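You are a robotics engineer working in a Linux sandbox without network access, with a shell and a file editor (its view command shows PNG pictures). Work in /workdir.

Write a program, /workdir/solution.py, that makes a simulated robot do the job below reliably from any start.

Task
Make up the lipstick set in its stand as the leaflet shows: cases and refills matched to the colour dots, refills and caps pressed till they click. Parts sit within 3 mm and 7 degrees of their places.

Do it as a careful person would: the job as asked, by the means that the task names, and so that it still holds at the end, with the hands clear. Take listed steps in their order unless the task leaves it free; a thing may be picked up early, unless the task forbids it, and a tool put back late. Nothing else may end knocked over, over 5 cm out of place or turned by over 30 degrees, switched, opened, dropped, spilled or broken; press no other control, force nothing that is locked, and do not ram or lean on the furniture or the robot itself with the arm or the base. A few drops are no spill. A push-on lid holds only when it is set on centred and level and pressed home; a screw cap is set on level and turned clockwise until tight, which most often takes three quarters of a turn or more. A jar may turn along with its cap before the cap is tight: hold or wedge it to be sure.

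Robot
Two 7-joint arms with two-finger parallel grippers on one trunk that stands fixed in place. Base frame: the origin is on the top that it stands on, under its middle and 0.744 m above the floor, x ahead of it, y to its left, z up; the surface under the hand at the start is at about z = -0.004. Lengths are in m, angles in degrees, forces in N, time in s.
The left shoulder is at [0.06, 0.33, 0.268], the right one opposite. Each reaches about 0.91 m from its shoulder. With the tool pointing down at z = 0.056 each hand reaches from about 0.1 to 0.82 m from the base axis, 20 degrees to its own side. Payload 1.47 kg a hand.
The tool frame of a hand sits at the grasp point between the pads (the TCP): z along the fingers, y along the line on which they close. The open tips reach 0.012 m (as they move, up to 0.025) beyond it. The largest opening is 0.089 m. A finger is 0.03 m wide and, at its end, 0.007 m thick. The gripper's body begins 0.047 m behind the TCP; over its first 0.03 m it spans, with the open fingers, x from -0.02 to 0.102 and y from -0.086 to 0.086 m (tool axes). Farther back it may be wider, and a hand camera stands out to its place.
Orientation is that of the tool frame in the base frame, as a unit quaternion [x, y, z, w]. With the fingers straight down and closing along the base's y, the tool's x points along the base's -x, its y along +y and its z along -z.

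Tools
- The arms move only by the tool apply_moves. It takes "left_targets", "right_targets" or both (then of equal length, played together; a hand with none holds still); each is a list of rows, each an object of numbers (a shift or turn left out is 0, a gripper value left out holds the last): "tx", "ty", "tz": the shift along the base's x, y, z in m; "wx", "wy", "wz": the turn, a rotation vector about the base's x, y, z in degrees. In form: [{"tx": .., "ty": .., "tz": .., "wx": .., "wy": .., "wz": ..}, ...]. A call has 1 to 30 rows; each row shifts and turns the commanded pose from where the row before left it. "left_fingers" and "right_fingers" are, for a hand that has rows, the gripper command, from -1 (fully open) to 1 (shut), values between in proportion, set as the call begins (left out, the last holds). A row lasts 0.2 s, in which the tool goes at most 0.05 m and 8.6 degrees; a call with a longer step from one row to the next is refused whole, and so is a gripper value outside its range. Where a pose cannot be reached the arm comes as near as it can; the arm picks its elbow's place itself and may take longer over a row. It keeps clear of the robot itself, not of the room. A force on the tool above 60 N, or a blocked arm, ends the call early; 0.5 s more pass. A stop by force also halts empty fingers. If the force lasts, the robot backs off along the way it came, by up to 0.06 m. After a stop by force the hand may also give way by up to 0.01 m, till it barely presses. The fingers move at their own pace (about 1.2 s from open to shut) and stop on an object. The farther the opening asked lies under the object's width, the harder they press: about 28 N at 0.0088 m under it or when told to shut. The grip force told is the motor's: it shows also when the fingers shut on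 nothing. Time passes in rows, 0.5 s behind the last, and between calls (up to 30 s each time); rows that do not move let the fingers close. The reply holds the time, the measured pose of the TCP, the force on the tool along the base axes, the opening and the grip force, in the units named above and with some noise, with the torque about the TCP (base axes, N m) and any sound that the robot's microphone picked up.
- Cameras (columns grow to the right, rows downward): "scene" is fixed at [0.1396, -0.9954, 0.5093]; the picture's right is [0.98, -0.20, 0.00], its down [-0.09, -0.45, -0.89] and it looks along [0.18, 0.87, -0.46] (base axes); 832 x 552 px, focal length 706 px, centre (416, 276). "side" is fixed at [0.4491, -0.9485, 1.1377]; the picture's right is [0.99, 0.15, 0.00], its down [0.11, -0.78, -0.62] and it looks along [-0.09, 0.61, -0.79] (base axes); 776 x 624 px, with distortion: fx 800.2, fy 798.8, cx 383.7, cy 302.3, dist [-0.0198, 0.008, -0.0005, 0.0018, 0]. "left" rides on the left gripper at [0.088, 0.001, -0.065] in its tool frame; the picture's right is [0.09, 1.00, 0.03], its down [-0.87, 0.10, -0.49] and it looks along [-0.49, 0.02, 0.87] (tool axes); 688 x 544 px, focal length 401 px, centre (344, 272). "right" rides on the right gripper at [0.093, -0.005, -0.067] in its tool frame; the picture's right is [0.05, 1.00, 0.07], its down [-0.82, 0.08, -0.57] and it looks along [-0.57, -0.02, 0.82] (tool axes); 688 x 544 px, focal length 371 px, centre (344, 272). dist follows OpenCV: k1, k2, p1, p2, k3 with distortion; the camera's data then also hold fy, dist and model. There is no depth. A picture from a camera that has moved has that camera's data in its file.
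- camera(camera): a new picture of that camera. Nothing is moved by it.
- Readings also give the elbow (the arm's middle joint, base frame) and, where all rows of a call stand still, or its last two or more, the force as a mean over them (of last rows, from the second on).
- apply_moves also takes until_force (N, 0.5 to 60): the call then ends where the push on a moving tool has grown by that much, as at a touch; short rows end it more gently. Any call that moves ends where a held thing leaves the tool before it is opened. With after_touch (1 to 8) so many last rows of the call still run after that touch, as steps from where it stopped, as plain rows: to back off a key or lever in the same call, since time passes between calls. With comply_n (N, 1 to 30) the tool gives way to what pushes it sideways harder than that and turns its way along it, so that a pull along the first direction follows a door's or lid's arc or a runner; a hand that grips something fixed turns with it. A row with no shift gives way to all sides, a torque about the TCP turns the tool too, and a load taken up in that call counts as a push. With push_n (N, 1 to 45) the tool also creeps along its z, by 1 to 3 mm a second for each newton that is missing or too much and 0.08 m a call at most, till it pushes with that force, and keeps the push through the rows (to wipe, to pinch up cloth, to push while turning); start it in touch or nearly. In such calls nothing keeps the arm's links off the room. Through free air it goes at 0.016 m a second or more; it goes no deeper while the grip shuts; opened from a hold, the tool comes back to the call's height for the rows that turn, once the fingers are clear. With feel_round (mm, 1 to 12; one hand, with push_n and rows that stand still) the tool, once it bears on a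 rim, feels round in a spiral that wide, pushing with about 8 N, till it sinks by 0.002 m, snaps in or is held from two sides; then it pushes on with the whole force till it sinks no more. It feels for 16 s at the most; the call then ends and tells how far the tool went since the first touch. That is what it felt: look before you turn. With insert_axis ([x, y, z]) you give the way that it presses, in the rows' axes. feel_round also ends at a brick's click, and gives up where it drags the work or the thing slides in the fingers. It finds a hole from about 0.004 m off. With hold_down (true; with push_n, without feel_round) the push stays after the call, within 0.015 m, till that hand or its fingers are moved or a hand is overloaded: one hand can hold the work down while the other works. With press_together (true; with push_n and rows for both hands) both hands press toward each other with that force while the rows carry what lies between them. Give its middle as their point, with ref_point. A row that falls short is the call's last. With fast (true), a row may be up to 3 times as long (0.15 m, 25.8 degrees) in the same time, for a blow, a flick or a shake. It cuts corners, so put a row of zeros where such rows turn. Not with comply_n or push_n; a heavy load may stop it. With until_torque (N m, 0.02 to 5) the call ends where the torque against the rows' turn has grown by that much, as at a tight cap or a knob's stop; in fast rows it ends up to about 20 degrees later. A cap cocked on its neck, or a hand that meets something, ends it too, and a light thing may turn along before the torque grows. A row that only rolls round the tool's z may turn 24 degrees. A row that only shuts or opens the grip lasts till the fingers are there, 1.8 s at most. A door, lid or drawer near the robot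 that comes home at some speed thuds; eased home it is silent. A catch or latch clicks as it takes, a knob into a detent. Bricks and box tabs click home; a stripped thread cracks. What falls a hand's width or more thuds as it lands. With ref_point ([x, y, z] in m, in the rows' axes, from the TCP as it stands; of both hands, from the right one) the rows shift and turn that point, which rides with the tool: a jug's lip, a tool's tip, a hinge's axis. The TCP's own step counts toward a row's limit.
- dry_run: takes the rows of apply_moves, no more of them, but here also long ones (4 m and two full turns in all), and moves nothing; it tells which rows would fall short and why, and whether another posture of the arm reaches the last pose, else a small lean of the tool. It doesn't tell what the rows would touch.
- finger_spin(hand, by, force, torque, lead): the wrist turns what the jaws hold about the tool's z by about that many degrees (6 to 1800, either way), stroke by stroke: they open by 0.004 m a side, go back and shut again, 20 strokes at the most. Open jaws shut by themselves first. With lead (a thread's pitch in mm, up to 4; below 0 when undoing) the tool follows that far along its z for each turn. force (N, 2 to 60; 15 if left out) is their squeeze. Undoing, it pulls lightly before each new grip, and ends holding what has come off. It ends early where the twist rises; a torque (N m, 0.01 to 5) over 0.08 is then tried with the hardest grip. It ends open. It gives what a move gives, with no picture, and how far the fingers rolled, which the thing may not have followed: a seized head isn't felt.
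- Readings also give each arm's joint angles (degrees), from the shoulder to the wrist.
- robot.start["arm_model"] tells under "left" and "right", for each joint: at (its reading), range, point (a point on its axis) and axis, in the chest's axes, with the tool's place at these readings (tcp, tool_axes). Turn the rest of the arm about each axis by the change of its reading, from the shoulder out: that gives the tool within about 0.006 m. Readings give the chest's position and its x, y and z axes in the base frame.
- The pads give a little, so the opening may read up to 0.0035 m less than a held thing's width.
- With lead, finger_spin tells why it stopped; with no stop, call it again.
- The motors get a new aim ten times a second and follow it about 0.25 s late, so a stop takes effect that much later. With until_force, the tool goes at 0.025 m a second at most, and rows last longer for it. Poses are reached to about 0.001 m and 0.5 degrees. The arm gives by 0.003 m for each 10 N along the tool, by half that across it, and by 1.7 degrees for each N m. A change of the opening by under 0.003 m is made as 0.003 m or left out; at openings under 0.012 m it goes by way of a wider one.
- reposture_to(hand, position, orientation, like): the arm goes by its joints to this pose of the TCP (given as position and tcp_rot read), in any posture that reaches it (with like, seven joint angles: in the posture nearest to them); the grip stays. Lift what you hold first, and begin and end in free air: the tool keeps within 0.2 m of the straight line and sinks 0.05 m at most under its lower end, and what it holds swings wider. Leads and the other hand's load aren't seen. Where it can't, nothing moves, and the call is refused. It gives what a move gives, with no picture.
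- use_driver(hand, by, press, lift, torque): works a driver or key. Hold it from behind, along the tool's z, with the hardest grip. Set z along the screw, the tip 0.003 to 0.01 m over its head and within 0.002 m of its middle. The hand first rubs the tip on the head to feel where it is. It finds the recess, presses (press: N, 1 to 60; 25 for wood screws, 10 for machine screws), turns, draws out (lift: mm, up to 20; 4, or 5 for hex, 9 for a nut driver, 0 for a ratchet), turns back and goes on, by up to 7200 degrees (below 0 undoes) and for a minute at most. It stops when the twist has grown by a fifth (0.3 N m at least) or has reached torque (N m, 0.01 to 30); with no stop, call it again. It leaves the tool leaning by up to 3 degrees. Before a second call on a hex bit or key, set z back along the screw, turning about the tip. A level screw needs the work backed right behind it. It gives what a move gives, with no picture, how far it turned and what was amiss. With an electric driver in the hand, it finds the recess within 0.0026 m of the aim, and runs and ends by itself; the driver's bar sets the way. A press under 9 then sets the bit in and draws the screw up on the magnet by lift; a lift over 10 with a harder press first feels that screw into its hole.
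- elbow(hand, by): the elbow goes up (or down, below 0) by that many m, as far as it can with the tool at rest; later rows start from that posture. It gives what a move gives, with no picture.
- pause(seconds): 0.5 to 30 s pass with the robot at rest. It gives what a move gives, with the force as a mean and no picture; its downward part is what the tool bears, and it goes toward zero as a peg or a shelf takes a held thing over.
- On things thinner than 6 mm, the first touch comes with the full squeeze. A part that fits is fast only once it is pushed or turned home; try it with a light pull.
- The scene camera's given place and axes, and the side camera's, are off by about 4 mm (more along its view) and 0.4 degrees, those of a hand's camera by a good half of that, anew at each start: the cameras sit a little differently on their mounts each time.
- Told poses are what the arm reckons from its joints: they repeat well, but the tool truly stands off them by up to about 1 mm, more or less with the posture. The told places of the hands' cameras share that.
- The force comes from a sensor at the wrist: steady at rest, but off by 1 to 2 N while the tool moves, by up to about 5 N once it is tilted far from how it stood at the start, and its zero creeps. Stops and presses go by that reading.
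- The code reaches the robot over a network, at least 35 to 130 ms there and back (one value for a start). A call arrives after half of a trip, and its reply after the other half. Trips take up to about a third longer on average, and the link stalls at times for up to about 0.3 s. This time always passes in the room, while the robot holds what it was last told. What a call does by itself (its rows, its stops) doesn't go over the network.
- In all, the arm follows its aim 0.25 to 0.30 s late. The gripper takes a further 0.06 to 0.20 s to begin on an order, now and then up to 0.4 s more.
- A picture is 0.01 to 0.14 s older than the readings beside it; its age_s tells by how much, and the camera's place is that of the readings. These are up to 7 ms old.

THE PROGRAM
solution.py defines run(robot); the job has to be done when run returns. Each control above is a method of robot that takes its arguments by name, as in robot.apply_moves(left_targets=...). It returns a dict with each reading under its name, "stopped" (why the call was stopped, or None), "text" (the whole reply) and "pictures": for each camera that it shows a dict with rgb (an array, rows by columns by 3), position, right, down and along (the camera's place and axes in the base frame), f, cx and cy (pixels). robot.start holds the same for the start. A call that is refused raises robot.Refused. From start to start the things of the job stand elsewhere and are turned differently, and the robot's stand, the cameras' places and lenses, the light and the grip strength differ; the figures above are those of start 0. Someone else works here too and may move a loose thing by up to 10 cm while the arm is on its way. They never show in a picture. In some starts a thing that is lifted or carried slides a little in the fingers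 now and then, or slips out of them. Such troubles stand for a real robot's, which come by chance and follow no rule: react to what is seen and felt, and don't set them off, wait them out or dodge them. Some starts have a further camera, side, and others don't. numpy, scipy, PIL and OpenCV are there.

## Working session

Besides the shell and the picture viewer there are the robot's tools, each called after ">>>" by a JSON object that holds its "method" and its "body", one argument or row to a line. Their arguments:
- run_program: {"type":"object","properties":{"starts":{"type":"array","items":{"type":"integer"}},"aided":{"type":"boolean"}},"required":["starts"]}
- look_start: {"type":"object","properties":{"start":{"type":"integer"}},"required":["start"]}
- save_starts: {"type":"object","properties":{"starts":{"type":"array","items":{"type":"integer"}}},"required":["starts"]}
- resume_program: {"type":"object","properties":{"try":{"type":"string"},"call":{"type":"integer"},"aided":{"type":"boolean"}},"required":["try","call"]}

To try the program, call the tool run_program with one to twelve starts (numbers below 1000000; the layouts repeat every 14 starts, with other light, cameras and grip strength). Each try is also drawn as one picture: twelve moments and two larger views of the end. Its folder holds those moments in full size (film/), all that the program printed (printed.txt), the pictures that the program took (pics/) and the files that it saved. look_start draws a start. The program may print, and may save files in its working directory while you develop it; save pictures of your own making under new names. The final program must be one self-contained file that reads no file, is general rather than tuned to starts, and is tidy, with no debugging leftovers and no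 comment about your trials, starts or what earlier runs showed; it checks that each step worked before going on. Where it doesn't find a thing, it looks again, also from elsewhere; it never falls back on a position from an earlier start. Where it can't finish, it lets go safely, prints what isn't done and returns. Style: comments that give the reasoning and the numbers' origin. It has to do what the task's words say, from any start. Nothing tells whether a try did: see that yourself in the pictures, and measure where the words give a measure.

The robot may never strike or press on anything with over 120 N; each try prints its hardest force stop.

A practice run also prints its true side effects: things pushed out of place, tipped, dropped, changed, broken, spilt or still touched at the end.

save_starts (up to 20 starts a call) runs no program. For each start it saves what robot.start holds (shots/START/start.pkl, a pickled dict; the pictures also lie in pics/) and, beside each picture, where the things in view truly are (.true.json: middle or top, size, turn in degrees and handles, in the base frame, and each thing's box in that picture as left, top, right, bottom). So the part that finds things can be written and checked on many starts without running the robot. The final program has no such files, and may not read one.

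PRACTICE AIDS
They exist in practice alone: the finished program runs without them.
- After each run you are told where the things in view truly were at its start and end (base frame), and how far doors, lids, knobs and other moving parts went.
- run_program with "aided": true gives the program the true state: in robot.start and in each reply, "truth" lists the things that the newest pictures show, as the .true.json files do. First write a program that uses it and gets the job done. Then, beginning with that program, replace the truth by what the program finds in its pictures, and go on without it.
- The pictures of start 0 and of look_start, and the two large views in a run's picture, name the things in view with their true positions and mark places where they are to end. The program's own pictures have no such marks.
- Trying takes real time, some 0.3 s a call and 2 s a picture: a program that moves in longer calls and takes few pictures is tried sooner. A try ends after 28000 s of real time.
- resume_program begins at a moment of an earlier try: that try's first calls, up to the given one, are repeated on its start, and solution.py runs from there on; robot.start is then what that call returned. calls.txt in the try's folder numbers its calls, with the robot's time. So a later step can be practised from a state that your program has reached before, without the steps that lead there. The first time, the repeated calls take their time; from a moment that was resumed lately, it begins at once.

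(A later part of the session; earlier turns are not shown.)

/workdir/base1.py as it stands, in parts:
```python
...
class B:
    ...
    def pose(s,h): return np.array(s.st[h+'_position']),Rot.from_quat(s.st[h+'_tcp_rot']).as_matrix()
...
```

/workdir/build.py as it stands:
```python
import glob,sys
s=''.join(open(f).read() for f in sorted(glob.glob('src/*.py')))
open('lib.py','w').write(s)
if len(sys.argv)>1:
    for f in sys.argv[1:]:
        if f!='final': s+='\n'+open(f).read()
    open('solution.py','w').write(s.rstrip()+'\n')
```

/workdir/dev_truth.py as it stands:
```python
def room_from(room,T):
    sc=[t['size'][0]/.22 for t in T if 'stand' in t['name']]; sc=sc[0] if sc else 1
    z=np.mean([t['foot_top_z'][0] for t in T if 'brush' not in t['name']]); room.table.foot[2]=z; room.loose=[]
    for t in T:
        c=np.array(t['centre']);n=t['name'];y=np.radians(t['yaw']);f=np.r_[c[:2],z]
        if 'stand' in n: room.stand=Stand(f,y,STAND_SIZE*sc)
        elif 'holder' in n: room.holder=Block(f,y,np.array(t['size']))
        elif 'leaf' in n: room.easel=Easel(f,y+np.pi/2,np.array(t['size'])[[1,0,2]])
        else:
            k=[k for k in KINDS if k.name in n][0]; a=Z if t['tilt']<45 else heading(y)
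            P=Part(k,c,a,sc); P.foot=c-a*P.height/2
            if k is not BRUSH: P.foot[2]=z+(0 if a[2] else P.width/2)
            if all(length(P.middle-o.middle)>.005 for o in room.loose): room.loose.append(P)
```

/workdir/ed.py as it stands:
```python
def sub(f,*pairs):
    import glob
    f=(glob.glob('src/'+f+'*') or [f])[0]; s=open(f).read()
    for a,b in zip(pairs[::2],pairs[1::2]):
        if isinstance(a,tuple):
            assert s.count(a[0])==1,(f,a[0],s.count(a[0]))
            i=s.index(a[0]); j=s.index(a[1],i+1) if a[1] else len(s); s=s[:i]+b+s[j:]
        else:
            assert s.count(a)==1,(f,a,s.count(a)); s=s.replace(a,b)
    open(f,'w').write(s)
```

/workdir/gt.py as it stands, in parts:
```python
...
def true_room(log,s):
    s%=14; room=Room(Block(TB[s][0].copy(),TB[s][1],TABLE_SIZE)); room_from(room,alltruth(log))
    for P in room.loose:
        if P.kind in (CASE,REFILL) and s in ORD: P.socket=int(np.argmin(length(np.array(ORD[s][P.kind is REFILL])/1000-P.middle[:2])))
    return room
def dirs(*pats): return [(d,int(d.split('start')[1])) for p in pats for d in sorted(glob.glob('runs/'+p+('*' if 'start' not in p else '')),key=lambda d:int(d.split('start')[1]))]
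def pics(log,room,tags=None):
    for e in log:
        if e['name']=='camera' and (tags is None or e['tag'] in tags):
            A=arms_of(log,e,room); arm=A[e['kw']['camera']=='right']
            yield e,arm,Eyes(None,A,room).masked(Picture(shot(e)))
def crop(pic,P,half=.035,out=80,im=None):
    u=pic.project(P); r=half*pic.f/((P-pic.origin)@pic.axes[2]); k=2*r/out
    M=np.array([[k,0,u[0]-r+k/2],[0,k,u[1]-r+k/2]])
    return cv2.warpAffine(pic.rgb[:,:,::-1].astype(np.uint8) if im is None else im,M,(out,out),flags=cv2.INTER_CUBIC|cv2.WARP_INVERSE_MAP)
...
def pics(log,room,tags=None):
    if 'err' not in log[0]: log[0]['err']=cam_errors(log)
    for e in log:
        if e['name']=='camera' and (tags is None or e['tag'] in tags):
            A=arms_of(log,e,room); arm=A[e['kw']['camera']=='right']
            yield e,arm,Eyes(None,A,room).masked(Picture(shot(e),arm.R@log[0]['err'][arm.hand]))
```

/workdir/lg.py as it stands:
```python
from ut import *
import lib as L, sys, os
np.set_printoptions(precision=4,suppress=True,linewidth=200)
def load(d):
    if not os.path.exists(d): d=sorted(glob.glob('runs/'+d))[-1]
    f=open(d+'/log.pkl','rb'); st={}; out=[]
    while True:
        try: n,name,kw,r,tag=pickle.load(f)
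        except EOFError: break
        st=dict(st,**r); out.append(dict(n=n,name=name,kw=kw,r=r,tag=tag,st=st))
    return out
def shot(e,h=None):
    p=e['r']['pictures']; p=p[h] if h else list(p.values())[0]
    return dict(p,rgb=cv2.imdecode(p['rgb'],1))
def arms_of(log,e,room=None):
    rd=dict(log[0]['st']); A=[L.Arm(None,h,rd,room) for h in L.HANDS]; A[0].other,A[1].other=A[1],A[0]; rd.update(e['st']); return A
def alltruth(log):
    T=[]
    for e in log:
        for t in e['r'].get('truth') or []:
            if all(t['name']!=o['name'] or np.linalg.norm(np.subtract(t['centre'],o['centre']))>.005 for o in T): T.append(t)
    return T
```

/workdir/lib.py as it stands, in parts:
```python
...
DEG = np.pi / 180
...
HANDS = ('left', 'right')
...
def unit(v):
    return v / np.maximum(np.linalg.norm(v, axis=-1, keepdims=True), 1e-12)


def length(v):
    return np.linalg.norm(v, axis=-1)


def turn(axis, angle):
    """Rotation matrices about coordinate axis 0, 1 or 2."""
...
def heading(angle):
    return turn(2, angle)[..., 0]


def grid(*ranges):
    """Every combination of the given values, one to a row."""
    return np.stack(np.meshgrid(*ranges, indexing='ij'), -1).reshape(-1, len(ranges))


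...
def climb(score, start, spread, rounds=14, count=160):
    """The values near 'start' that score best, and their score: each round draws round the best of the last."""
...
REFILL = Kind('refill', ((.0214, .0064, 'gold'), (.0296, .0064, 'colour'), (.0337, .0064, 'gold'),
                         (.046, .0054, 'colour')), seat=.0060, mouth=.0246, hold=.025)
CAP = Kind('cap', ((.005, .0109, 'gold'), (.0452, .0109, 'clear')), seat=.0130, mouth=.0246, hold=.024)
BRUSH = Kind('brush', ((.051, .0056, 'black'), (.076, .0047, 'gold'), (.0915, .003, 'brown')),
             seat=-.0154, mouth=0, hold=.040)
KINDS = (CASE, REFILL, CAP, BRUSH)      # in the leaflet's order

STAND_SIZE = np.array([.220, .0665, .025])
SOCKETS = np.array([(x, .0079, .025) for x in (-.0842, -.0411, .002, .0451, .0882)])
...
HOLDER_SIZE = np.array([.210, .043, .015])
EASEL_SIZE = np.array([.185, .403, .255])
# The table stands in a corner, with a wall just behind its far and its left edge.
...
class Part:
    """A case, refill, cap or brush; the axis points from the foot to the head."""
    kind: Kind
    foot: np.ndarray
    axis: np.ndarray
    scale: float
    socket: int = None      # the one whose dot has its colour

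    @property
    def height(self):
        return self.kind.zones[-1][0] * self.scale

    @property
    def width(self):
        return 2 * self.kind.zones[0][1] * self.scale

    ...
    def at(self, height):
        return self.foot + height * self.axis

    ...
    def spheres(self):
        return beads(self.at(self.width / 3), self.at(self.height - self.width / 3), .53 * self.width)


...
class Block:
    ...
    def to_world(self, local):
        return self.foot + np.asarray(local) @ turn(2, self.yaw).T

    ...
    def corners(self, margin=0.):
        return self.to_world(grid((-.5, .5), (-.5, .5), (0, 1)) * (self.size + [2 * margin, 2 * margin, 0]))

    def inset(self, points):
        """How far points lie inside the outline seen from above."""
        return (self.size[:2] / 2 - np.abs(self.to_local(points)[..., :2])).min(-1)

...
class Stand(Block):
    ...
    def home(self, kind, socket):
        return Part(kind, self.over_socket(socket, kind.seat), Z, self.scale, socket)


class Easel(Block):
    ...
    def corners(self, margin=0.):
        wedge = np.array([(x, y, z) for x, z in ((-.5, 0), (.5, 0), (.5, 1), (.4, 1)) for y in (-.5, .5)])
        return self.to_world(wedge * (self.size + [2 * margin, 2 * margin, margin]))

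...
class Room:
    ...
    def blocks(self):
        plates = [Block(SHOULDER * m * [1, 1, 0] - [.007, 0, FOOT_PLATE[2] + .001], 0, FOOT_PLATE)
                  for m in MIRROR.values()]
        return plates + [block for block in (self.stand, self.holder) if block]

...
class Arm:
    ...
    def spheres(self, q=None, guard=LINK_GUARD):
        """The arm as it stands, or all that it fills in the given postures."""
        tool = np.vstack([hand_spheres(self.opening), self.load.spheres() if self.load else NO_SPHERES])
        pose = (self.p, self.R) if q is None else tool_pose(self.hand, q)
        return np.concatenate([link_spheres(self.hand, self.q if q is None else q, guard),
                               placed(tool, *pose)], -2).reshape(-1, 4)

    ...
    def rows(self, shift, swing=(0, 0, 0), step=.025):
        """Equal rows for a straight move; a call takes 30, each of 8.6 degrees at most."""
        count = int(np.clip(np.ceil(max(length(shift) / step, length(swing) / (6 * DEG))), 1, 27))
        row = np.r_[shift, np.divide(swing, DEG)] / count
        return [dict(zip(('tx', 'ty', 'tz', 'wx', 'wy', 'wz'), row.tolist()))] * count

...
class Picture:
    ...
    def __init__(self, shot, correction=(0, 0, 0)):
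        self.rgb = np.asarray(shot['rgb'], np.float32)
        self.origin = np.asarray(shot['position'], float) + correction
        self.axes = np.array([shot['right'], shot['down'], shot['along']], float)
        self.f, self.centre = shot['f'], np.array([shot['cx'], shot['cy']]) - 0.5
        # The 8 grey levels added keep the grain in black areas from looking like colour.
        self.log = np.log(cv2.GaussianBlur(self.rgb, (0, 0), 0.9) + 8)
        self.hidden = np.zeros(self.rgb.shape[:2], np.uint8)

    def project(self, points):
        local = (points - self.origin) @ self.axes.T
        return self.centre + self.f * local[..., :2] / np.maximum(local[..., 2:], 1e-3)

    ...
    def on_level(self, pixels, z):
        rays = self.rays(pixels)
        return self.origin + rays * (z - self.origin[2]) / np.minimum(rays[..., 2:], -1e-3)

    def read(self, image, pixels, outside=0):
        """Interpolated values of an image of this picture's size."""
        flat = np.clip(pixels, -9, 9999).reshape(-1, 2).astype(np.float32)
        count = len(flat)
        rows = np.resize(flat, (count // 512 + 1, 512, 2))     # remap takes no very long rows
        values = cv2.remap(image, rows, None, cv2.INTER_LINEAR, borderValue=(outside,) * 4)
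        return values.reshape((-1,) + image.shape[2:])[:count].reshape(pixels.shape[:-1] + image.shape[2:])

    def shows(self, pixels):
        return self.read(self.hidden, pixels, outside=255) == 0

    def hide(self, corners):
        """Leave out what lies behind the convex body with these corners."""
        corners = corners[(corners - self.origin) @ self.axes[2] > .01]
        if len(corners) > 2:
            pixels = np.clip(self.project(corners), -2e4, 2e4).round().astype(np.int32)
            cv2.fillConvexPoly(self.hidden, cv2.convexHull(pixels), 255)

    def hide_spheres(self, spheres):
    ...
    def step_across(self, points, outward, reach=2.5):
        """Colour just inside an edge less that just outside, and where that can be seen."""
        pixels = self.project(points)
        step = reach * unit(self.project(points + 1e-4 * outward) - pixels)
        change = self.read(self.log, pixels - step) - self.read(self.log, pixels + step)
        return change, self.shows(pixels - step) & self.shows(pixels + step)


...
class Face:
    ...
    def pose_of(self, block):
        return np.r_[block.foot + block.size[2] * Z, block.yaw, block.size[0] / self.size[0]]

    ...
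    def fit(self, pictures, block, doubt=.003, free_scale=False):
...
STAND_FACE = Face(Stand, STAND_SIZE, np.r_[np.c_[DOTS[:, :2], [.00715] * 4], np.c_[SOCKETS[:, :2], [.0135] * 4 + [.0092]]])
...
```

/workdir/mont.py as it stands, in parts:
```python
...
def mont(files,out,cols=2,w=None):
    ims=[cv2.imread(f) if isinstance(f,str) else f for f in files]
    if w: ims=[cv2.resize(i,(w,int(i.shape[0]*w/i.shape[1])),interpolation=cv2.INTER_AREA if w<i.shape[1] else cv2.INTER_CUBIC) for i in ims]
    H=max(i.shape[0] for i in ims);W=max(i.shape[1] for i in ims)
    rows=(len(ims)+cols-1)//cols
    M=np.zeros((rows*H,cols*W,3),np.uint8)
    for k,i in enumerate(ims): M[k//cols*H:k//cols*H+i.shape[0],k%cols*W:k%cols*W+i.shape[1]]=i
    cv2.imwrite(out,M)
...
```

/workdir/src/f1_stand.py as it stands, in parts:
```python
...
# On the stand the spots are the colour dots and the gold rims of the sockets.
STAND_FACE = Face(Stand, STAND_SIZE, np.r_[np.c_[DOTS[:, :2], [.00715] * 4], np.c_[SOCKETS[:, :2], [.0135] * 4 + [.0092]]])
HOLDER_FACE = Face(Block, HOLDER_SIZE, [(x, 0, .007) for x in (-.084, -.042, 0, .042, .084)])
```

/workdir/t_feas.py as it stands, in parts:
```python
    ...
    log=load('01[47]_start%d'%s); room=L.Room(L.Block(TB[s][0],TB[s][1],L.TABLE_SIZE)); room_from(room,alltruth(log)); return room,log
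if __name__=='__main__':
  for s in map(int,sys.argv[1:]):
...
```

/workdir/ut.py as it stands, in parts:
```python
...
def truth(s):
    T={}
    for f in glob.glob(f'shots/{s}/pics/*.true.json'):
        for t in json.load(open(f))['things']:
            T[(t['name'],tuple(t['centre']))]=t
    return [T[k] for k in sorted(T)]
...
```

```bash
cd /workdir && cat > t_stand2.py <<'E'
from gt import *
from scipy.optimize import least_squares
F=STAND_FACE; out=[]
for d,s in dirs('014','017'):
    log=load(d); room=true_room(log,s); rows=[]
    for e,a,p in pics(log,room,('stand',)):
        b=F.fit([p],room.stand); pose=F.pose_of(b); R=turn(2,pose[3]); r=np.arange(-.0012,.0012,.00003)
        g=cv2.GaussianBlur(p.rgb[...,1:].min(2),(0,0),.7)
        W=lambda o: p.project(pose[:3]+pose[4]*(F.points[:,None]+(r+o)[:,None]*F.paler[:,None])@R.T)
        dd=p.read(g,W(.0003))-p.read(g,W(-.0003)); ok=p.shows(W(0)).all(1)&(dd.max(1)>6); rows.append(np.where(ok,r[dd.argmax(1)],np.nan))
    m=np.nanmedian(rows,0)*1000; c=[]
    for k in range(9):
        i=slice(12*k,12*k+12); ok=np.isfinite(m[i]); c.append(np.linalg.lstsq(np.c_[F.paler[i,:2],np.ones(12)][ok],m[i][ok],rcond=None)[0]+F.spots[k]*1000)
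    o=[np.nanmedian(m[i:j])+h for i,j,h in((108,114,-110),(114,120,-110),(120,136,-33.25),(136,152,-33.25))]
    print(s,round(pose[4],3),np.round(o,2),np.array(c)[[0,3,4,7,8]].round(1).ravel()); out.append(np.r_[np.ravel(c),o])
m=np.mean(out,0); print(m[:27].reshape(9,3),m[27:])
T=[t for s in os.listdir('shots') for t in truth(s) if 'stand' in t['name']]
print(np.mean([np.array(t['size'])/t['size'][0]*220 for t in T],0), np.mean([t['size'] for t in T],0),T[0])
for n in ('case','refill','cap','brush','holder'):
    v=[]
    for s in os.listdir('shots'):
        T=truth(s); sc=[t['size'][0]/220 for t in T if 'stand' in t['name']]
        if sc: v+=[np.sort(t['size'])/sc[0] for t in T if n in t['name'] and (n=='holder' or 'holder' not in t['name'])][:1]
    print(n,np.mean(v,0),np.std(v,0),len(v))
E
python t_stand2.py 2>/dev/null
```

```text
0 0.982 [-109.81 -109.78  -33.4   -33.24] [-84.2 -20.    7.   45.  -20.    7.  -84.2   7.8  13.5  45.1   7.9  13.5  88.3   8.2   8.8]
9 1.041 [-109.94 -109.67  -33.5   -33.24] [-84.2 -19.9   7.   44.9 -20.1   7.  -84.3   8.1  13.4  45.    8.4  12.8  88.2   7.8   9.2]
1 0.964 [-109.87 -109.49  -33.12  -33.42] [-84.  -20.2   7.1  45.  -20.2   7.1 -84.4   8.1  13.   45.2   8.3  13.2  88.3   8.1   8.9]
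2 0.991 [-109.82 -109.55  -33.27  -33.34] [-84.1 -20.2   7.   45.1 -20.    7.1 -84.2   8.2  13.1  45.1   7.8  13.4  88.1   7.8   9.1]
4 0.986 [-109.92 -109.63  -33.3   -33.28] [-84.3 -20.    7.   45.  -20.1   7.  -84.3   8.2  13.1  44.9   8.3  12.8  88.3   8.5   8.7]
6 1.018 [-110.16 -109.62  -33.44  -33.25] [-84.2 -19.9   7.1  45.1 -20.1   7.1 -84.2   7.8  13.5  44.7   8.3  13.2  87.9   8.1   8.8]
7 0.991 [-110.02 -109.64  -33.38  -33.25] [-84.1 -20.    7.   45.  -20.1   7.  -84.6   8.2  12.9  45.4   8.   13.2  88.5   7.9   9. ]
8 1.027 [-109.92 -109.82  -33.38  -33.24] [-84.2 -20.2   7.1  45.1 -20.1   7.1 -84.7   8.3  12.8  45.    8.1  13.1  88.2   8.3   8.8]
10 1.027 [-109.68 -109.62  -33.28  -33.35] [-84.  -20.2   7.1  45.2 -20.1   7.1 -84.6   8.3  13.1  45.    7.8  13.5  88.1   7.8   9.1]
11 1.014 [-109.94 -109.85  -33.16  -33.35] [-84.2 -20.2   7.1  45.1 -20.2   7.  -84.7   8.4  12.9  45.    8.1  13.1  88.3   8.2   8.9]
12 1.036 [-109.96 -109.58  -33.34  -33.36] [-84.1 -20.1   7.1  45.  -20.1   7.  -84.1   7.7  13.4  44.9   8.2  13.2  88.3   7.9   9. ]
13 1.023 [-110.03 -109.61  -33.36  -33.27] [-84.1 -20.    7.   45.1 -20.1   7.  -84.4   8.2  13.1  45.1   8.4  12.6  88.4   8.1   8.9]
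[[-84.1474 -20.0858   7.0657]
 [-41.0587 -20.0715   7.0691]
 [  1.9791 -20.0724   7.121 ]
 [ 45.0539 -20.0995   7.0516]
 [-84.4089   8.1107  13.1439]
 [-41.0594   8.2897  13.0582]
 [  1.9682   7.7797  13.4032]
 [ 45.0348   8.1333  13.1284]
 [ 88.2387   8.0602   8.9403]] [-109.9231 -109.655   -33.3287  -33.3   ]
[220.      66.972   24.8713] [0.2199 0.0669 0.0249] {'name': 'lipstick stand', 'centre': [0.269, 0.164, 0.003], 'size': [0.215, 0.065, 0.024], 'yaw': -131.0, 'tilt': 0, 'foot_top_z': [-0.009, 0.016], 'box': [0, 367, 25, 416]}
case [20.2273 20.2273 40.1684] [0.2989 0.2989 0.2861] 28
refill [12.8678 12.8678 45.8848] [0.3136 0.3136 0.3016] 28
cap [21.4432 21.4432 45.5287] [0.1787 0.1787 0.2724] 28
brush [11.4314 11.4314 91.7773] [0.264  0.264  0.2867] 28
holder [ 15.4033  43.156  210.3981] [0.2021 0.3038 0.4411] 19
```

```bash
cd /workdir && python - <<'E'
import ed
ed.sub('b_',('STAND_SIZE = np','EASEL_SIZE = np'),'''STAND_SIZE = np.array([.220, .067, .0249])
SOCKETS = np.array([(x, .008, STAND_SIZE[2]) for x in (-.084, -.041, .002, .045, .088)])
DOTS = SOCKETS[:4] - .028 * Y
HOLDER_SIZE = np.array([.210, .043, .0154])
HOLES = np.array([(x, 0, .005) for x in (-.084, -.042, 0, .042, .084)])     # their floors
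''',"    socket: int = None      # the one whose dot has its colour\n","    tint: np.ndarray = field(default_factory=lambda: np.zeros(2))   # summed over all its coloured pixels\n    match: float = 0.                                               # how well a picture showed it\n",
"Z, self.scale, socket)","Z, self.scale)")
ed.sub('f1',"[.00715] * 4","[.007] * 4","[.0135] * 4 + [.0092]","[.0134] * 4 + [.009]","[(x, 0, .007) for x in (-.084, -.042, 0, .042, .084)]","np.c_[HOLES[:, :2], [.007] * 5]")
s=open('src/f1_stand.py').read()
s+='''def stand_tints(pictures, stand):
    """The tint of the stand's white top in one camera, and those of the dots against it."""
    blank = stand.to_world(grid(SOCKETS[:4, 0] + .0215, np.linspace(-.028, .028, 9), STAND_SIZE[2:]) * stand.scale)
    dots = stand.to_world((DOTS[:, None] + .004 * heading(np.arange(8) * 45 * DEG)) * stand.scale)

    def tints(points):
        for picture in pictures:
            pixels = picture.project(points)
            # An overexposed channel falsifies the tint, so such pixels hardly count.
            weight = picture.shows(pixels) * np.where(picture.read(picture.rgb, pixels).max(-1) < 250, 1, .02)
            yield np.concatenate([picture.read(picture.tint, pixels), np.ones(weight.shape + (1,))], -1) * weight[..., None]

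    white, colours = (total[..., :2] / np.maximum(total[..., 2:], 1e-9)
                      for total in (sum(tints(points)).sum(-2) for points in (blank, dots)))
    return white, (colours - white) * colours.any(1, keepdims=True)


'''
open('src/f1_stand.py','w').write(s)
ed.sub('e_',"        self.hidden = np.zeros","        self.tint = -np.diff(self.log, axis=2)      # red over green, green over blue\n        self.hidden = np.zeros")
E
cat > src/f2_parts.py <<'E'
# --------------------------------------------------------------------------- the parts

GOLD = heading(66 * DEG)[:2]    # its tint against white points this way


def bare_table(picture, look, window):
    """How the table would look with nothing on it: the median over a window of so many pixels."""
    small, hidden = look[4::8, 4::8], picture.hidden[4::8, 4::8] > 0
    reach = np.linspace(-window / 16, window / 16, 9).round().astype(int)
    padded = np.pad(np.where(hidden[..., None], np.inf, small), [(reach[-1],) * 2] * 2 + [(0, 0)], constant_values=np.inf)
    stack = np.sort([padded[i:i + len(small), j:j + small.shape[1]] for i, j in grid(reach, reach) + reach[-1]], 0)
    median = np.take_along_axis(stack, np.isfinite(stack).sum(0, keepdims=True) // 2, 0)[0]
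    return cv2.resize(cv2.blur(np.where(np.isfinite(median), median, small), (3, 3)), look.shape[1::-1])


def facing_frame(picture, feet, axes):
    """For parts seen in a picture: the way to the camera, and the side and front of their cylinders."""
    view = unit(picture.origin - feet - .02 * axes)
    side = unit(np.cross(axes, view) + 1e-9)
    return view, side, np.cross(side, axes)


def outline_contrast(picture, kind, scale, feet, axes, reaches):
    """How clearly each edge point of a part shows, from 0 to 1, for many poses; and which are seen."""
    view, side, front = facing_frame(picture, feet, axes)
    # Rows of (side, front, height) for the points and for the edge's direction there.
    points, along, start = [], [], 0
    arc = heading(np.linspace(20, 160, 9) * DEG)
    for end, radius, _ in kind.zones:
        sides = grid((-radius, radius), [0], np.arange(start + .001, end, .0025))
        points += [sides] + [radius * arc + height * Z for height in ((end,) if start else (0, end))]
        along += [0 * sides + Z] + [np.cross(Z, arc)] * (1 if start else 2)
        start = end
    basis = np.stack([side, front, axes], 1)
    points, along = np.vstack(points) @ basis, np.vstack(along) @ basis
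    # The far half of a rim shows only on the end that is turned to the camera.
    head_on = ((axes * view).sum(1) > 0)[:, None, None]
    rim = np.where(head_on, start * Z - kind.zones[-1][1] * arc, -kind.zones[0][1] * arc)
    points = feet[:, None] + scale * np.hstack([points, rim @ basis])
    outward = np.cross(np.hstack([along, np.cross(Z, arc) @ basis]), view[:, None])
    contrast = 0
    for reach in reaches:
        change, seen = picture.step_across(points, outward, reach)
        step = length(change - .5 * change.mean(-1, keepdims=True))     # shading counts half
        contrast = contrast + seen * step ** 2 / (step ** 2 + .12 ** 2) / len(reaches)
    return contrast, picture.shows(picture.project(points))


class Surfaces:
    """A picture of the table, each pixel rated from -1 to 1 for each surface that parts have."""

    def __init__(self, picture, white, colours, room):
        self.picture, self.room, self.scale = picture, room, room.stand.scale
        for block in room.blocks():
            picture.hide(block.corners(.003))
        picture.hide(room.easel.corners())
        for place in room.seated:
            picture.hide_spheres(room.stand.home(*place).spheres())
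        self.pixel = length(picture.on_level(picture.centre, room.level) - picture.origin) / picture.f
        self.tint = tint = picture.tint - white.astype(np.float32)
        shade = picture.log.mean(2)
        table = bare_table(picture, np.dstack([tint, shade]), .09 / self.pixel)
        wood, lighter = table[..., :2], shade - table[..., 2]

        def off_hue(hue, least):
            """Distance to the tints of a hue that are clearly stronger than the wood's."""
            strength = np.maximum(tint @ hue, np.maximum(wood @ hue + .2, least))
            return length(tint - strength[..., None] * hue) / (.7 + strength)

        distances = {
            'table': np.hypot(length(tint - wood), .12 * lighter),
            'gold': off_hue(GOLD, .5),
            'colour': np.min([off_hue(hue, .45) for hue in unit(colours)], 0),
            # A cap is a milky grey that lets a little of the wood through.
            'clear': np.hypot(length(tint - .3 * wood + [0, .05]), .3 * np.minimum(lighter + .1, 0)),
            'black': np.hypot(length(tint - .3 * wood), .3 * np.maximum(lighter + .7, 0))}
        self.maps = {}
        for surface, distance in distances.items():
            rest = np.min([d for name, d in distances.items() if name != surface], 0)
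            self.maps[surface] = ((rest - distance) / (rest + distance + .03)).astype(np.float32)
        self.maps['any'] = self.maps['brown'] = -self.maps['table']

    def skin(self, kind, feet, axes):
        """For each zone and for the end in view: its surface, sample pixels and area in the picture."""
        view, side, front = facing_frame(self.picture, feet, axes)
        basis, head_on = np.stack([side, front, axes], 1) * self.scale, (axes * view).sum(1)
        arc, start = heading(np.arccos(np.linspace(-.8, .8, 5))), 0
        for end, radius, surface in kind.zones:
            count = int((end - start) / .003) + 1
            heights = start + (end - start) * (np.arange(count) + .5) / count
            points = (radius * arc + heights[:, None, None] * Z).reshape(-1, 3) @ basis
            yield surface, self.picture.project(feet[:, None] + points), 2 * radius * (end - start) * np.sqrt(1 - head_on ** 2)
            start = end
        disc = np.sqrt(np.linspace(.05, .95, 12))[:, None] * heading(np.arange(12) * 2.4)
        points = np.where(head_on[:, None, None] > 0, radius * disc + end * Z, kind.zones[0][1] * disc) @ basis
        yield 'clear' if kind is CAP else 'any', self.picture.project(feet[:, None] + points), np.pi * radius ** 2 * np.abs(head_on)

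    def score(self, kind, feet, axes, edges=False):
        """How well poses of a part fit, about 0.5 for a true one and below 0 for bare table."""
        picture, total, weights = self.picture, 0, 0
        for surface, pixels, area in self.skin(kind, feet, axes):
            rating = picture.read(self.maps[surface], pixels) + picture.read(self.maps['any'], pixels)
            # The root lets narrow bands count too: they tell the kinds and their two ends apart.
            total = total + np.sqrt(area) * (rating * picture.shows(pixels)).mean(1) / 2
            weights = weights + np.sqrt(area)
        if not edges:
            return total / weights
        return .6 * total / weights + .4 * outline_contrast(picture, kind, self.scale, feet, axes, (1.5, .0015 / self.pixel + 1))[0].mean(1)

    def resting(self, kind, stance, values):
        """Feet and axes of parts with their middle and turn at values; stance is the axis's z."""
        shape = Part(kind, 0 * Z, Z, self.scale)
        axes = stance * Z + (not stance) * heading(values[:, 2])
        middles = values * [1, 1, 0] + Z * (self.room.level + (shape.height if stance else shape.width) / 2)
        return middles - axes * shape.height / 2, axes

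    def part(self, kind, foot, axis):
        found = Part(kind, foot, axis, self.scale, match=self.score(kind, foot[None], axis[None], True)[0])
        for surface, pixels, area in self.skin(kind, foot[None], axis[None]):
            if surface == 'colour' and self.picture.shows(pixels).any():
                tints = self.picture.read(self.tint, pixels)[self.picture.shows(pixels)]
                found.tint += np.median(tints, 0) * area * len(tints) / pixels.shape[1] / self.pixel ** 2
        return found

    def best_at(self, pixel):
        """The part that best explains a patch of gold."""
        near = np.linspace(-.006, .006, 5)
        guesses = []
        for kind, stance in itertools.product(KINDS, (1, 0, -1)):
            if stance and kind is BRUSH or stance < 0 and kind is REFILL:
                continue
            shape = Part(kind, 0 * Z, Z, self.scale)
            values = grid(near, near, [0] if stance else np.arange(0, 360, 15) * DEG)
            feet, axes = self.resting(kind, stance, values * Z)
            gold = feet + axes * kind.gold * self.scale
            values[:, :2] += (self.picture.on_level(pixel, gold[0, 2]) - gold)[:, :2]
            scores = self.score(kind, *self.resting(kind, stance, values))
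            guesses.append((scores.max(), kind, stance, values[np.argmax(scores)]))
        guesses.sort(key=lambda guess: -guess[0])
        for score, kind, stance, values in guesses[:4]:
            if score > max(.05, guesses[0][0] - .2):
                values, _ = climb(lambda v: self.score(kind, *self.resting(kind, stance, v), True),
                                  values, [.003, .003, 8 * DEG], rounds=7, count=64)
                (foot,), (axis,) = self.resting(kind, stance, values[None])
                yield self.part(kind, foot, axis)

    def parts(self):
        """All loose parts in view; each has some gold on it."""
        picture, room = self.picture, self.room
        gold = cv2.GaussianBlur(np.maximum(self.maps['gold'], 0) * (picture.hidden == 0), (0, 0), .004 / self.pixel)
        pixels = np.argwhere((gold == ndimage.maximum_filter(gold, int(.012 / self.pixel))) & (gold > .02))[:, ::-1]
        places = picture.on_level(pixels, room.level + .01)
        pixels = pixels[(room.table.inset(places) > 0) & (length(places - picture.origin) < .6)]
        found = [part for pixel in pixels[np.argsort(-picture.read(gold, pixels))[:24]] for part in self.best_at(pixel)]
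        if room.holder:
            found += [self.part(BRUSH, foot, Z) for foot in room.holder.to_world(HOLES * self.scale)]
        kept = []
        for part in sorted(found, key=lambda part: -part.match):
            mine = picture.project(part.spheres()[:, :3])
            if all(cdist(mine, picture.project(other.spheres()[:, :3])).min() > .009 / self.pixel for other in kept):
                kept.append(part)
        return kept


E
python - <<'E'
import ed
ed.sub('b_',"    seat: float ","    gold: float     # height of the middle of its largest gold band\n    seat: float ",
"seat=-.0154, mouth=0, hold=.021","gold=.033, seat=-.0154, mouth=0, hold=.021","seat=.0060","gold=.011, seat=.0060","seat=.0130","gold=.003, seat=.0130","seat=-.0154, mouth=0, hold=.040","gold=.064, seat=-.0154, mouth=0, hold=.040")
E
python build.py; cat > t_parts.py <<'E'
from gt import *
import time
from multiprocessing import Pool
def one(ds):
    d,s=ds; cv2.setNumThreads(1)
    log=load(d); room=true_room(log,s); P=list(pics(log,room)); W={};C=0; rec=[]
    room.stand=STAND_FACE.fit([p for e,a,p in P if e['tag']=='stand'],room.stand)
    for h in HANDS: W[h],c=stand_tints([p for e,a,p in P if e['tag']=='stand' and a.hand==h],room.stand); C=C+c/2
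    t=time.time()
    for e,a,p in P:
        S=Surfaces(p,W[a.hand],C,room); F=S.parts(); used=set()
        M=np.dstack([np.maximum(S.maps[k],0)*255*(p.hidden==0)+(p.hidden>0)*40 for k in('clear','gold','colour')]).astype(np.uint8)
        def cr(Q,f):
            im=p.rgb[:,:,::-1].astype(np.uint8).copy(); M2=M.copy()
            if f: u=p.project(np.array([f.foot,f.at(f.height)])).round().astype(int); cv2.line(M2,tuple(u[0]),tuple(u[1]),(255,255,255),1); cv2.circle(M2,tuple(u[0]),2,(255,255,255),-1)
            return np.vstack([gam(crop(p,Q.middle,.04,100,im)),crop(p,Q.middle,.04,100,M2)])
        for i,T in enumerate(room.loose):
            sk=list(S.skin(T.kind,T.foot[None],T.axis[None])); vis=sum(p.shows(px).mean()*ar[0] for _,px,ar in sk)/sum(ar[0] for *_,ar in sk)
            ang=np.degrees(np.arccos(unit(p.origin-T.middle)[2]))
            m=[f for f in F if length(f.middle-T.middle)<.008 and f.kind is T.kind and abs(f.axis@T.axis)>.9]
            if m: f=m[0]; used.add(id(f)); rec.append(dict(s=s,n=e['n'],i=i,tag=e['tag'],ok=1,kind=T.kind.name,vis=vis,ang=ang,match=f.match,err=f.middle-T.middle,dot=f.axis@T.axis,tint=f.tint,sock=getattr(T,'socket',None),im=cr(T,f),C=C,up=T.axis[2],dist=length(p.origin-T.middle)))
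            elif vis>.9 and ang<45: rec.append(dict(s=s,n=e['n'],i=i,tag=e['tag'],ok=0,kind=T.kind.name,vis=vis,ang=ang,match=0,im=cr(T,None)))
        for f in F:
            if id(f) not in used: rec.append(dict(s=s,n=e['n'],tag=e['tag'],ok=-1,kind=f.kind.name,match=f.match,im=cr(f,f),vis=0))
    return rec,(time.time()-t)/len(P)
if __name__=='__main__':
    R=Pool(2).map(one,dirs(*(sys.argv[1:] or ('014','017'))),1); rec=sum([r for r,t in R],[]); print('t',np.mean([t for r,t in R])); pickle.dump(rec,open('rec.pkl','wb'))
    for k in KINDS:
        g=[r for r in rec if r['kind']==k.name]; m=[r['match'] for r in g if r['ok']==1 and r['vis']>.9]
        print(k.name,len(m),np.percentile(m,[0,5,25,50,95]).round(2),'miss',sum(r['ok']==0 for r in g),'false',np.sort([r['match'] for r in g if r['ok']<0])[::-1][:12].round(2))
        c=[r for r in g if r['ok']==1 and r['vis']>.9 and r['dist']<.25]
        if c: print('   close err',np.percentile([length(r['err'])*1000 for r in c],[50,90,100]).round(1),np.percentile([np.degrees(np.arccos(min(1,abs(r['dot'])))) for r in c],[50,90,100]).round(1))
    def lab(r):
        im=r['im'].copy(); cv2.putText(im,f"{r['s']}/{r['n']} {r['kind'][:3]}",(1,10),0,.38,(255,255,255)); cv2.putText(im,f"{r['match']:.2f} {r['ok']}",(1,112),0,.4,(0,255,255)); return im
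    A=sorted([r for r in rec if r['ok']<0],key=lambda r:-r['match'])[:36]; B=sorted([r for r in rec if r['ok']>=0 and r['vis']>.9],key=lambda r:r['match'])[:54]
    mont([lab(r) for r in A+B],'v/a.png',18)
E
time OMP_NUM_THREADS=1 python t_parts.py
```

```text
t 0.6764319499164732
case 242 [0.59 0.65 0.71 0.74 0.81] miss 14 false [0.67 0.64 0.63 0.6  0.59 0.58 0.48 0.47 0.47 0.45 0.43 0.39]
   close err [0.8 1.6 2.1] [0. 0. 0.]
refill 261 [0.53 0.59 0.65 0.69 0.76] miss 0 false [0.68 0.67 0.66 0.65 0.65 0.64 0.64 0.63 0.62 0.62 0.6  0.59]
   close err [1.3 2.1 3.8] [0.5 1.6 5.2]
cap 200 [0.23 0.31 0.38 0.44 0.62] miss 24 false [0.45 0.42 0.3  0.28 0.25 0.25 0.22 0.15 0.11]
   close err [1.7 3.2 5.1] [0.6 2.5 5.3]Traceback (most recent call last):
  File "/workdir/t_parts.py", line 30, in <module>
    print(k.name,len(m),np.percentile(m,[0,5,25,50,95]).round(2),'miss',sum(r['ok']==0 for r in g),'false',np.sort([r['match'] for r in g if r['ok']<0])[::-1][:12].round(2))
                        ~~~~~~~~~~~~~^^^^^^^^^^^^^^^^^^
    return _quantile_unchecked(
        a, q, axis, out, overwrite_input, method, keepdims, weights)
    return _ureduce(a,
                    func=_quantile_ureduce_func,
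    ...<5 lines>...
                    overwrite_input=overwrite_input,
                    method=method)
    r = func(a, **kwargs)
    result = _quantile(arr,
                       quantiles=q,
    ...<2 lines>...
                       out=out,
                       weights=wgt)
    slices_having_nans = np.isnan(arr[-1, ...])
                                  ~~~^^^^^^^^^
IndexError: index -1 is out of bounds for axis 0 with size 0

real	1m36.405s
user	3m6.062s
sys	0m1.935s
```

View /workdir/v/a.png

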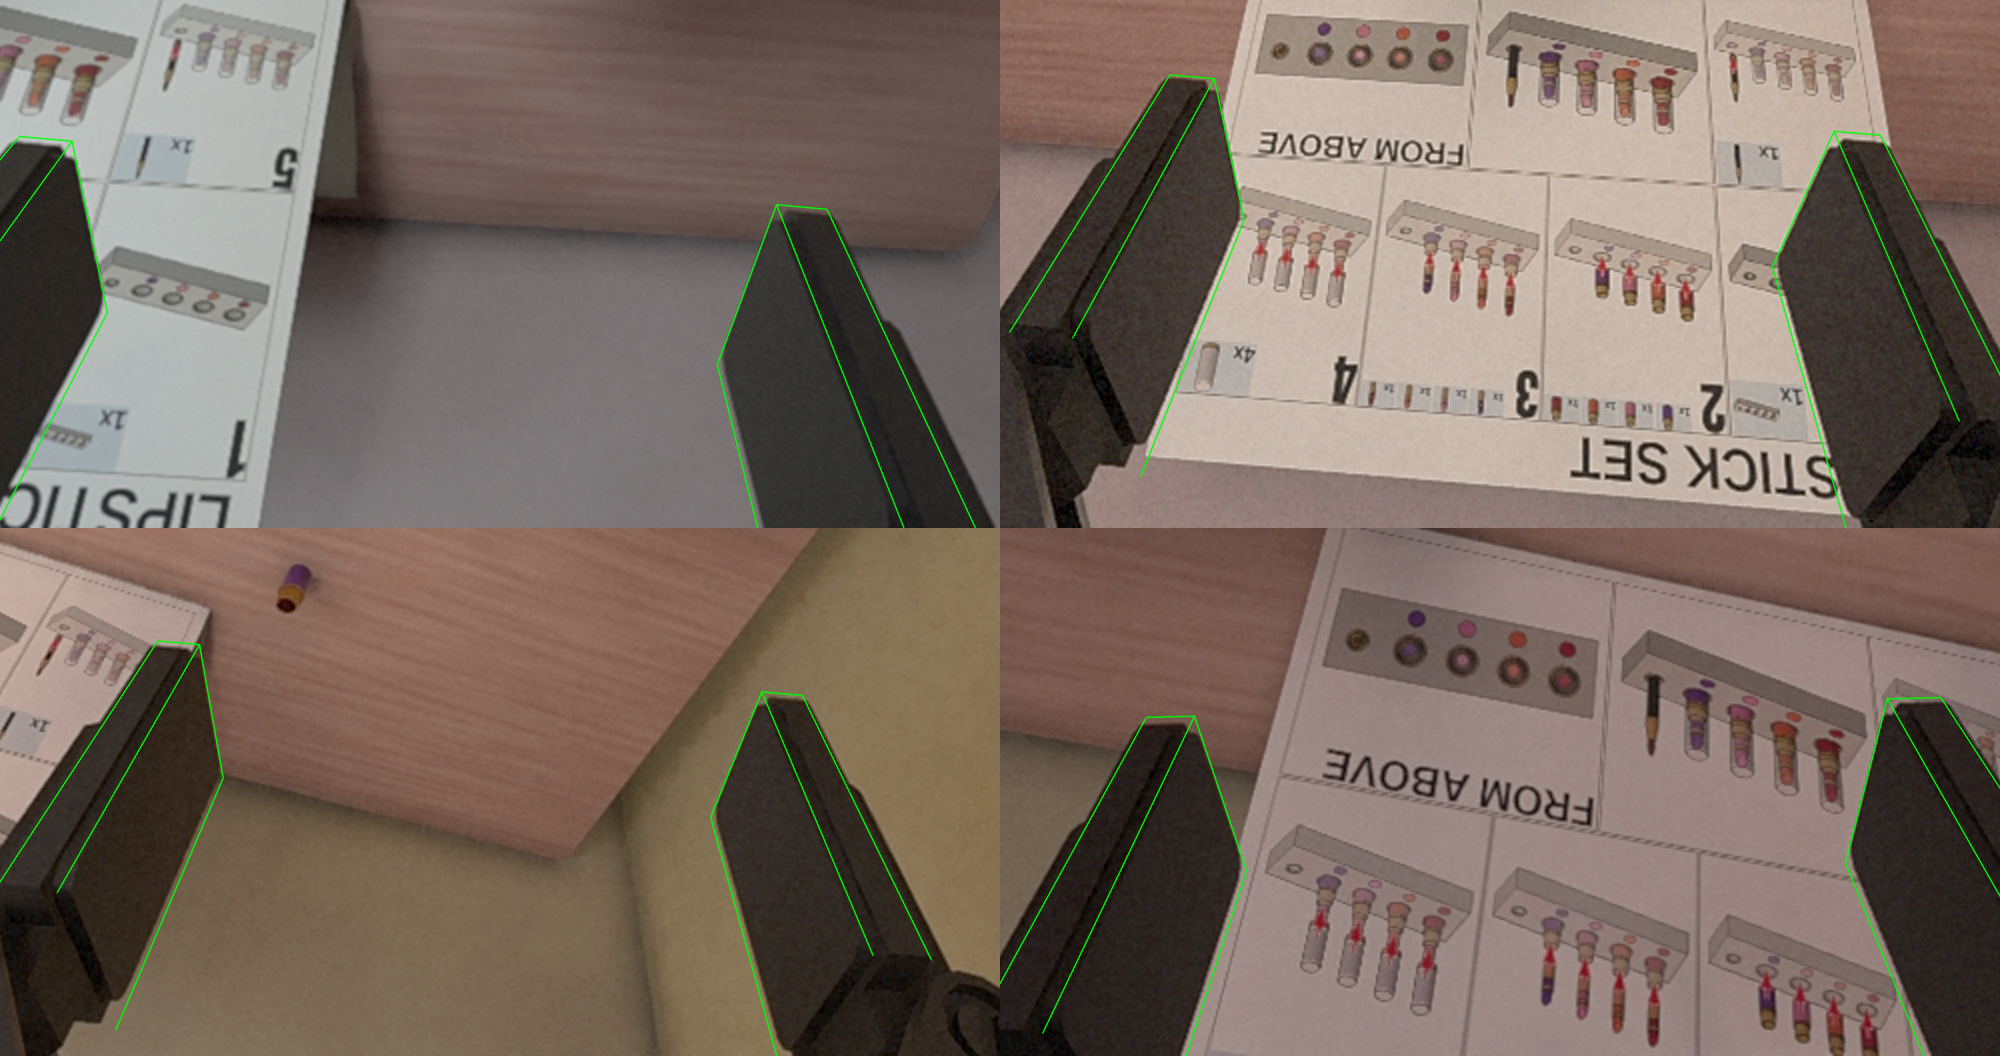

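```bash
cd /workdir && cat > t_rep.py <<'E'
from gt import *
rec=pickle.load(open('rec.pkl','rb'))
for r in rec: r['full']=r['vis']>(.5 if r['kind']=='brush' else .9)
for k in KINDS:
    g=[r for r in rec if r['kind']==k.name]; m=[r['match'] for r in g if r['ok']==1 and r['full']]
    print(k.name,len(m),np.percentile(m or [0],[0,5,25,50,95]).round(2),'miss',sum(r['ok']==0 for r in g),'false',np.sort([r['match'] for r in g if r['ok']<0])[::-1][:12].round(2))
    c=[r for r in g if r['ok']==1 and r['full'] and r['dist']<.25]
    if c: print('   close err',np.percentile([length(r['err'])*1000 for r in c],[50,90,100]).round(1),np.percentile([np.degrees(np.arccos(min(1,abs(r['dot'])))) for r in c],[50,90,100]).round(1))
G={}
for r in rec:
    if r['ok']==1: G.setdefault((r['s'],r['i']),[]).append(r)
for k,g in G.items():
    sg=np.sign(sum(r['dot']*r['match'] for r in g)) if g[0]['up']==0 else 1
    for r in g:
        if r['dot']*sg<0: r['ok']=-2
print('flips',sorted([(round(float(r['match']),2),r['kind']) for r in rec if r['ok']==-2])[::-1][:10])
def lab(r):
    im=r['im'].copy(); cv2.putText(im,f"{r['s']}/{r['n']} {r['kind'][:3]}",(1,10),0,.38,(255,255,255)); cv2.putText(im,f"{r['match']:.2f} {r['ok']}",(1,112),0,.4,(0,255,255)); return im
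A=sorted([r for r in rec if r['ok']<0],key=lambda r:-r['match'])[:54]; B=sorted([r for r in rec if r['ok']>=0 and r['full']],key=lambda r:r['match'])[:54]
mont([lab(r) for r in A+B],'v/a.png',18)
E
python - <<'E'
import ed
ed.sub('t_parts.py',("    for k in KINDS:\n        g=",None),"    exec(open('t_rep.py').read())\n")
E
python t_rep.py
```

```text
case 242 [0.59 0.65 0.71 0.74 0.81] miss 14 false [0.67 0.64 0.63 0.6  0.59 0.58 0.48 0.47 0.47 0.45 0.43 0.39]
   close err [0.8 1.6 2.1] [0. 0. 0.]
refill 261 [0.53 0.59 0.65 0.69 0.76] miss 0 false [0.68 0.67 0.66 0.65 0.65 0.64 0.64 0.63 0.62 0.62 0.6  0.59]
   close err [1.3 2.1 3.8] [0.5 1.6 5.2]
cap 200 [0.23 0.31 0.38 0.44 0.62] miss 24 false [0.45 0.42 0.3  0.28 0.25 0.25 0.22 0.15 0.11]
   close err [1.7 3.2 5.1] [0.6 2.5 5.3]
brush 0 [0. 0. 0. 0. 0.] miss 0 false [0.49 0.38 0.33 0.3  0.28 0.27 0.27 0.26 0.26 0.25 0.24 0.24]
flips [(0.31, 'case'), (0.2, 'case'), (0.2, 'cap'), (0.18, 'refill')]
```

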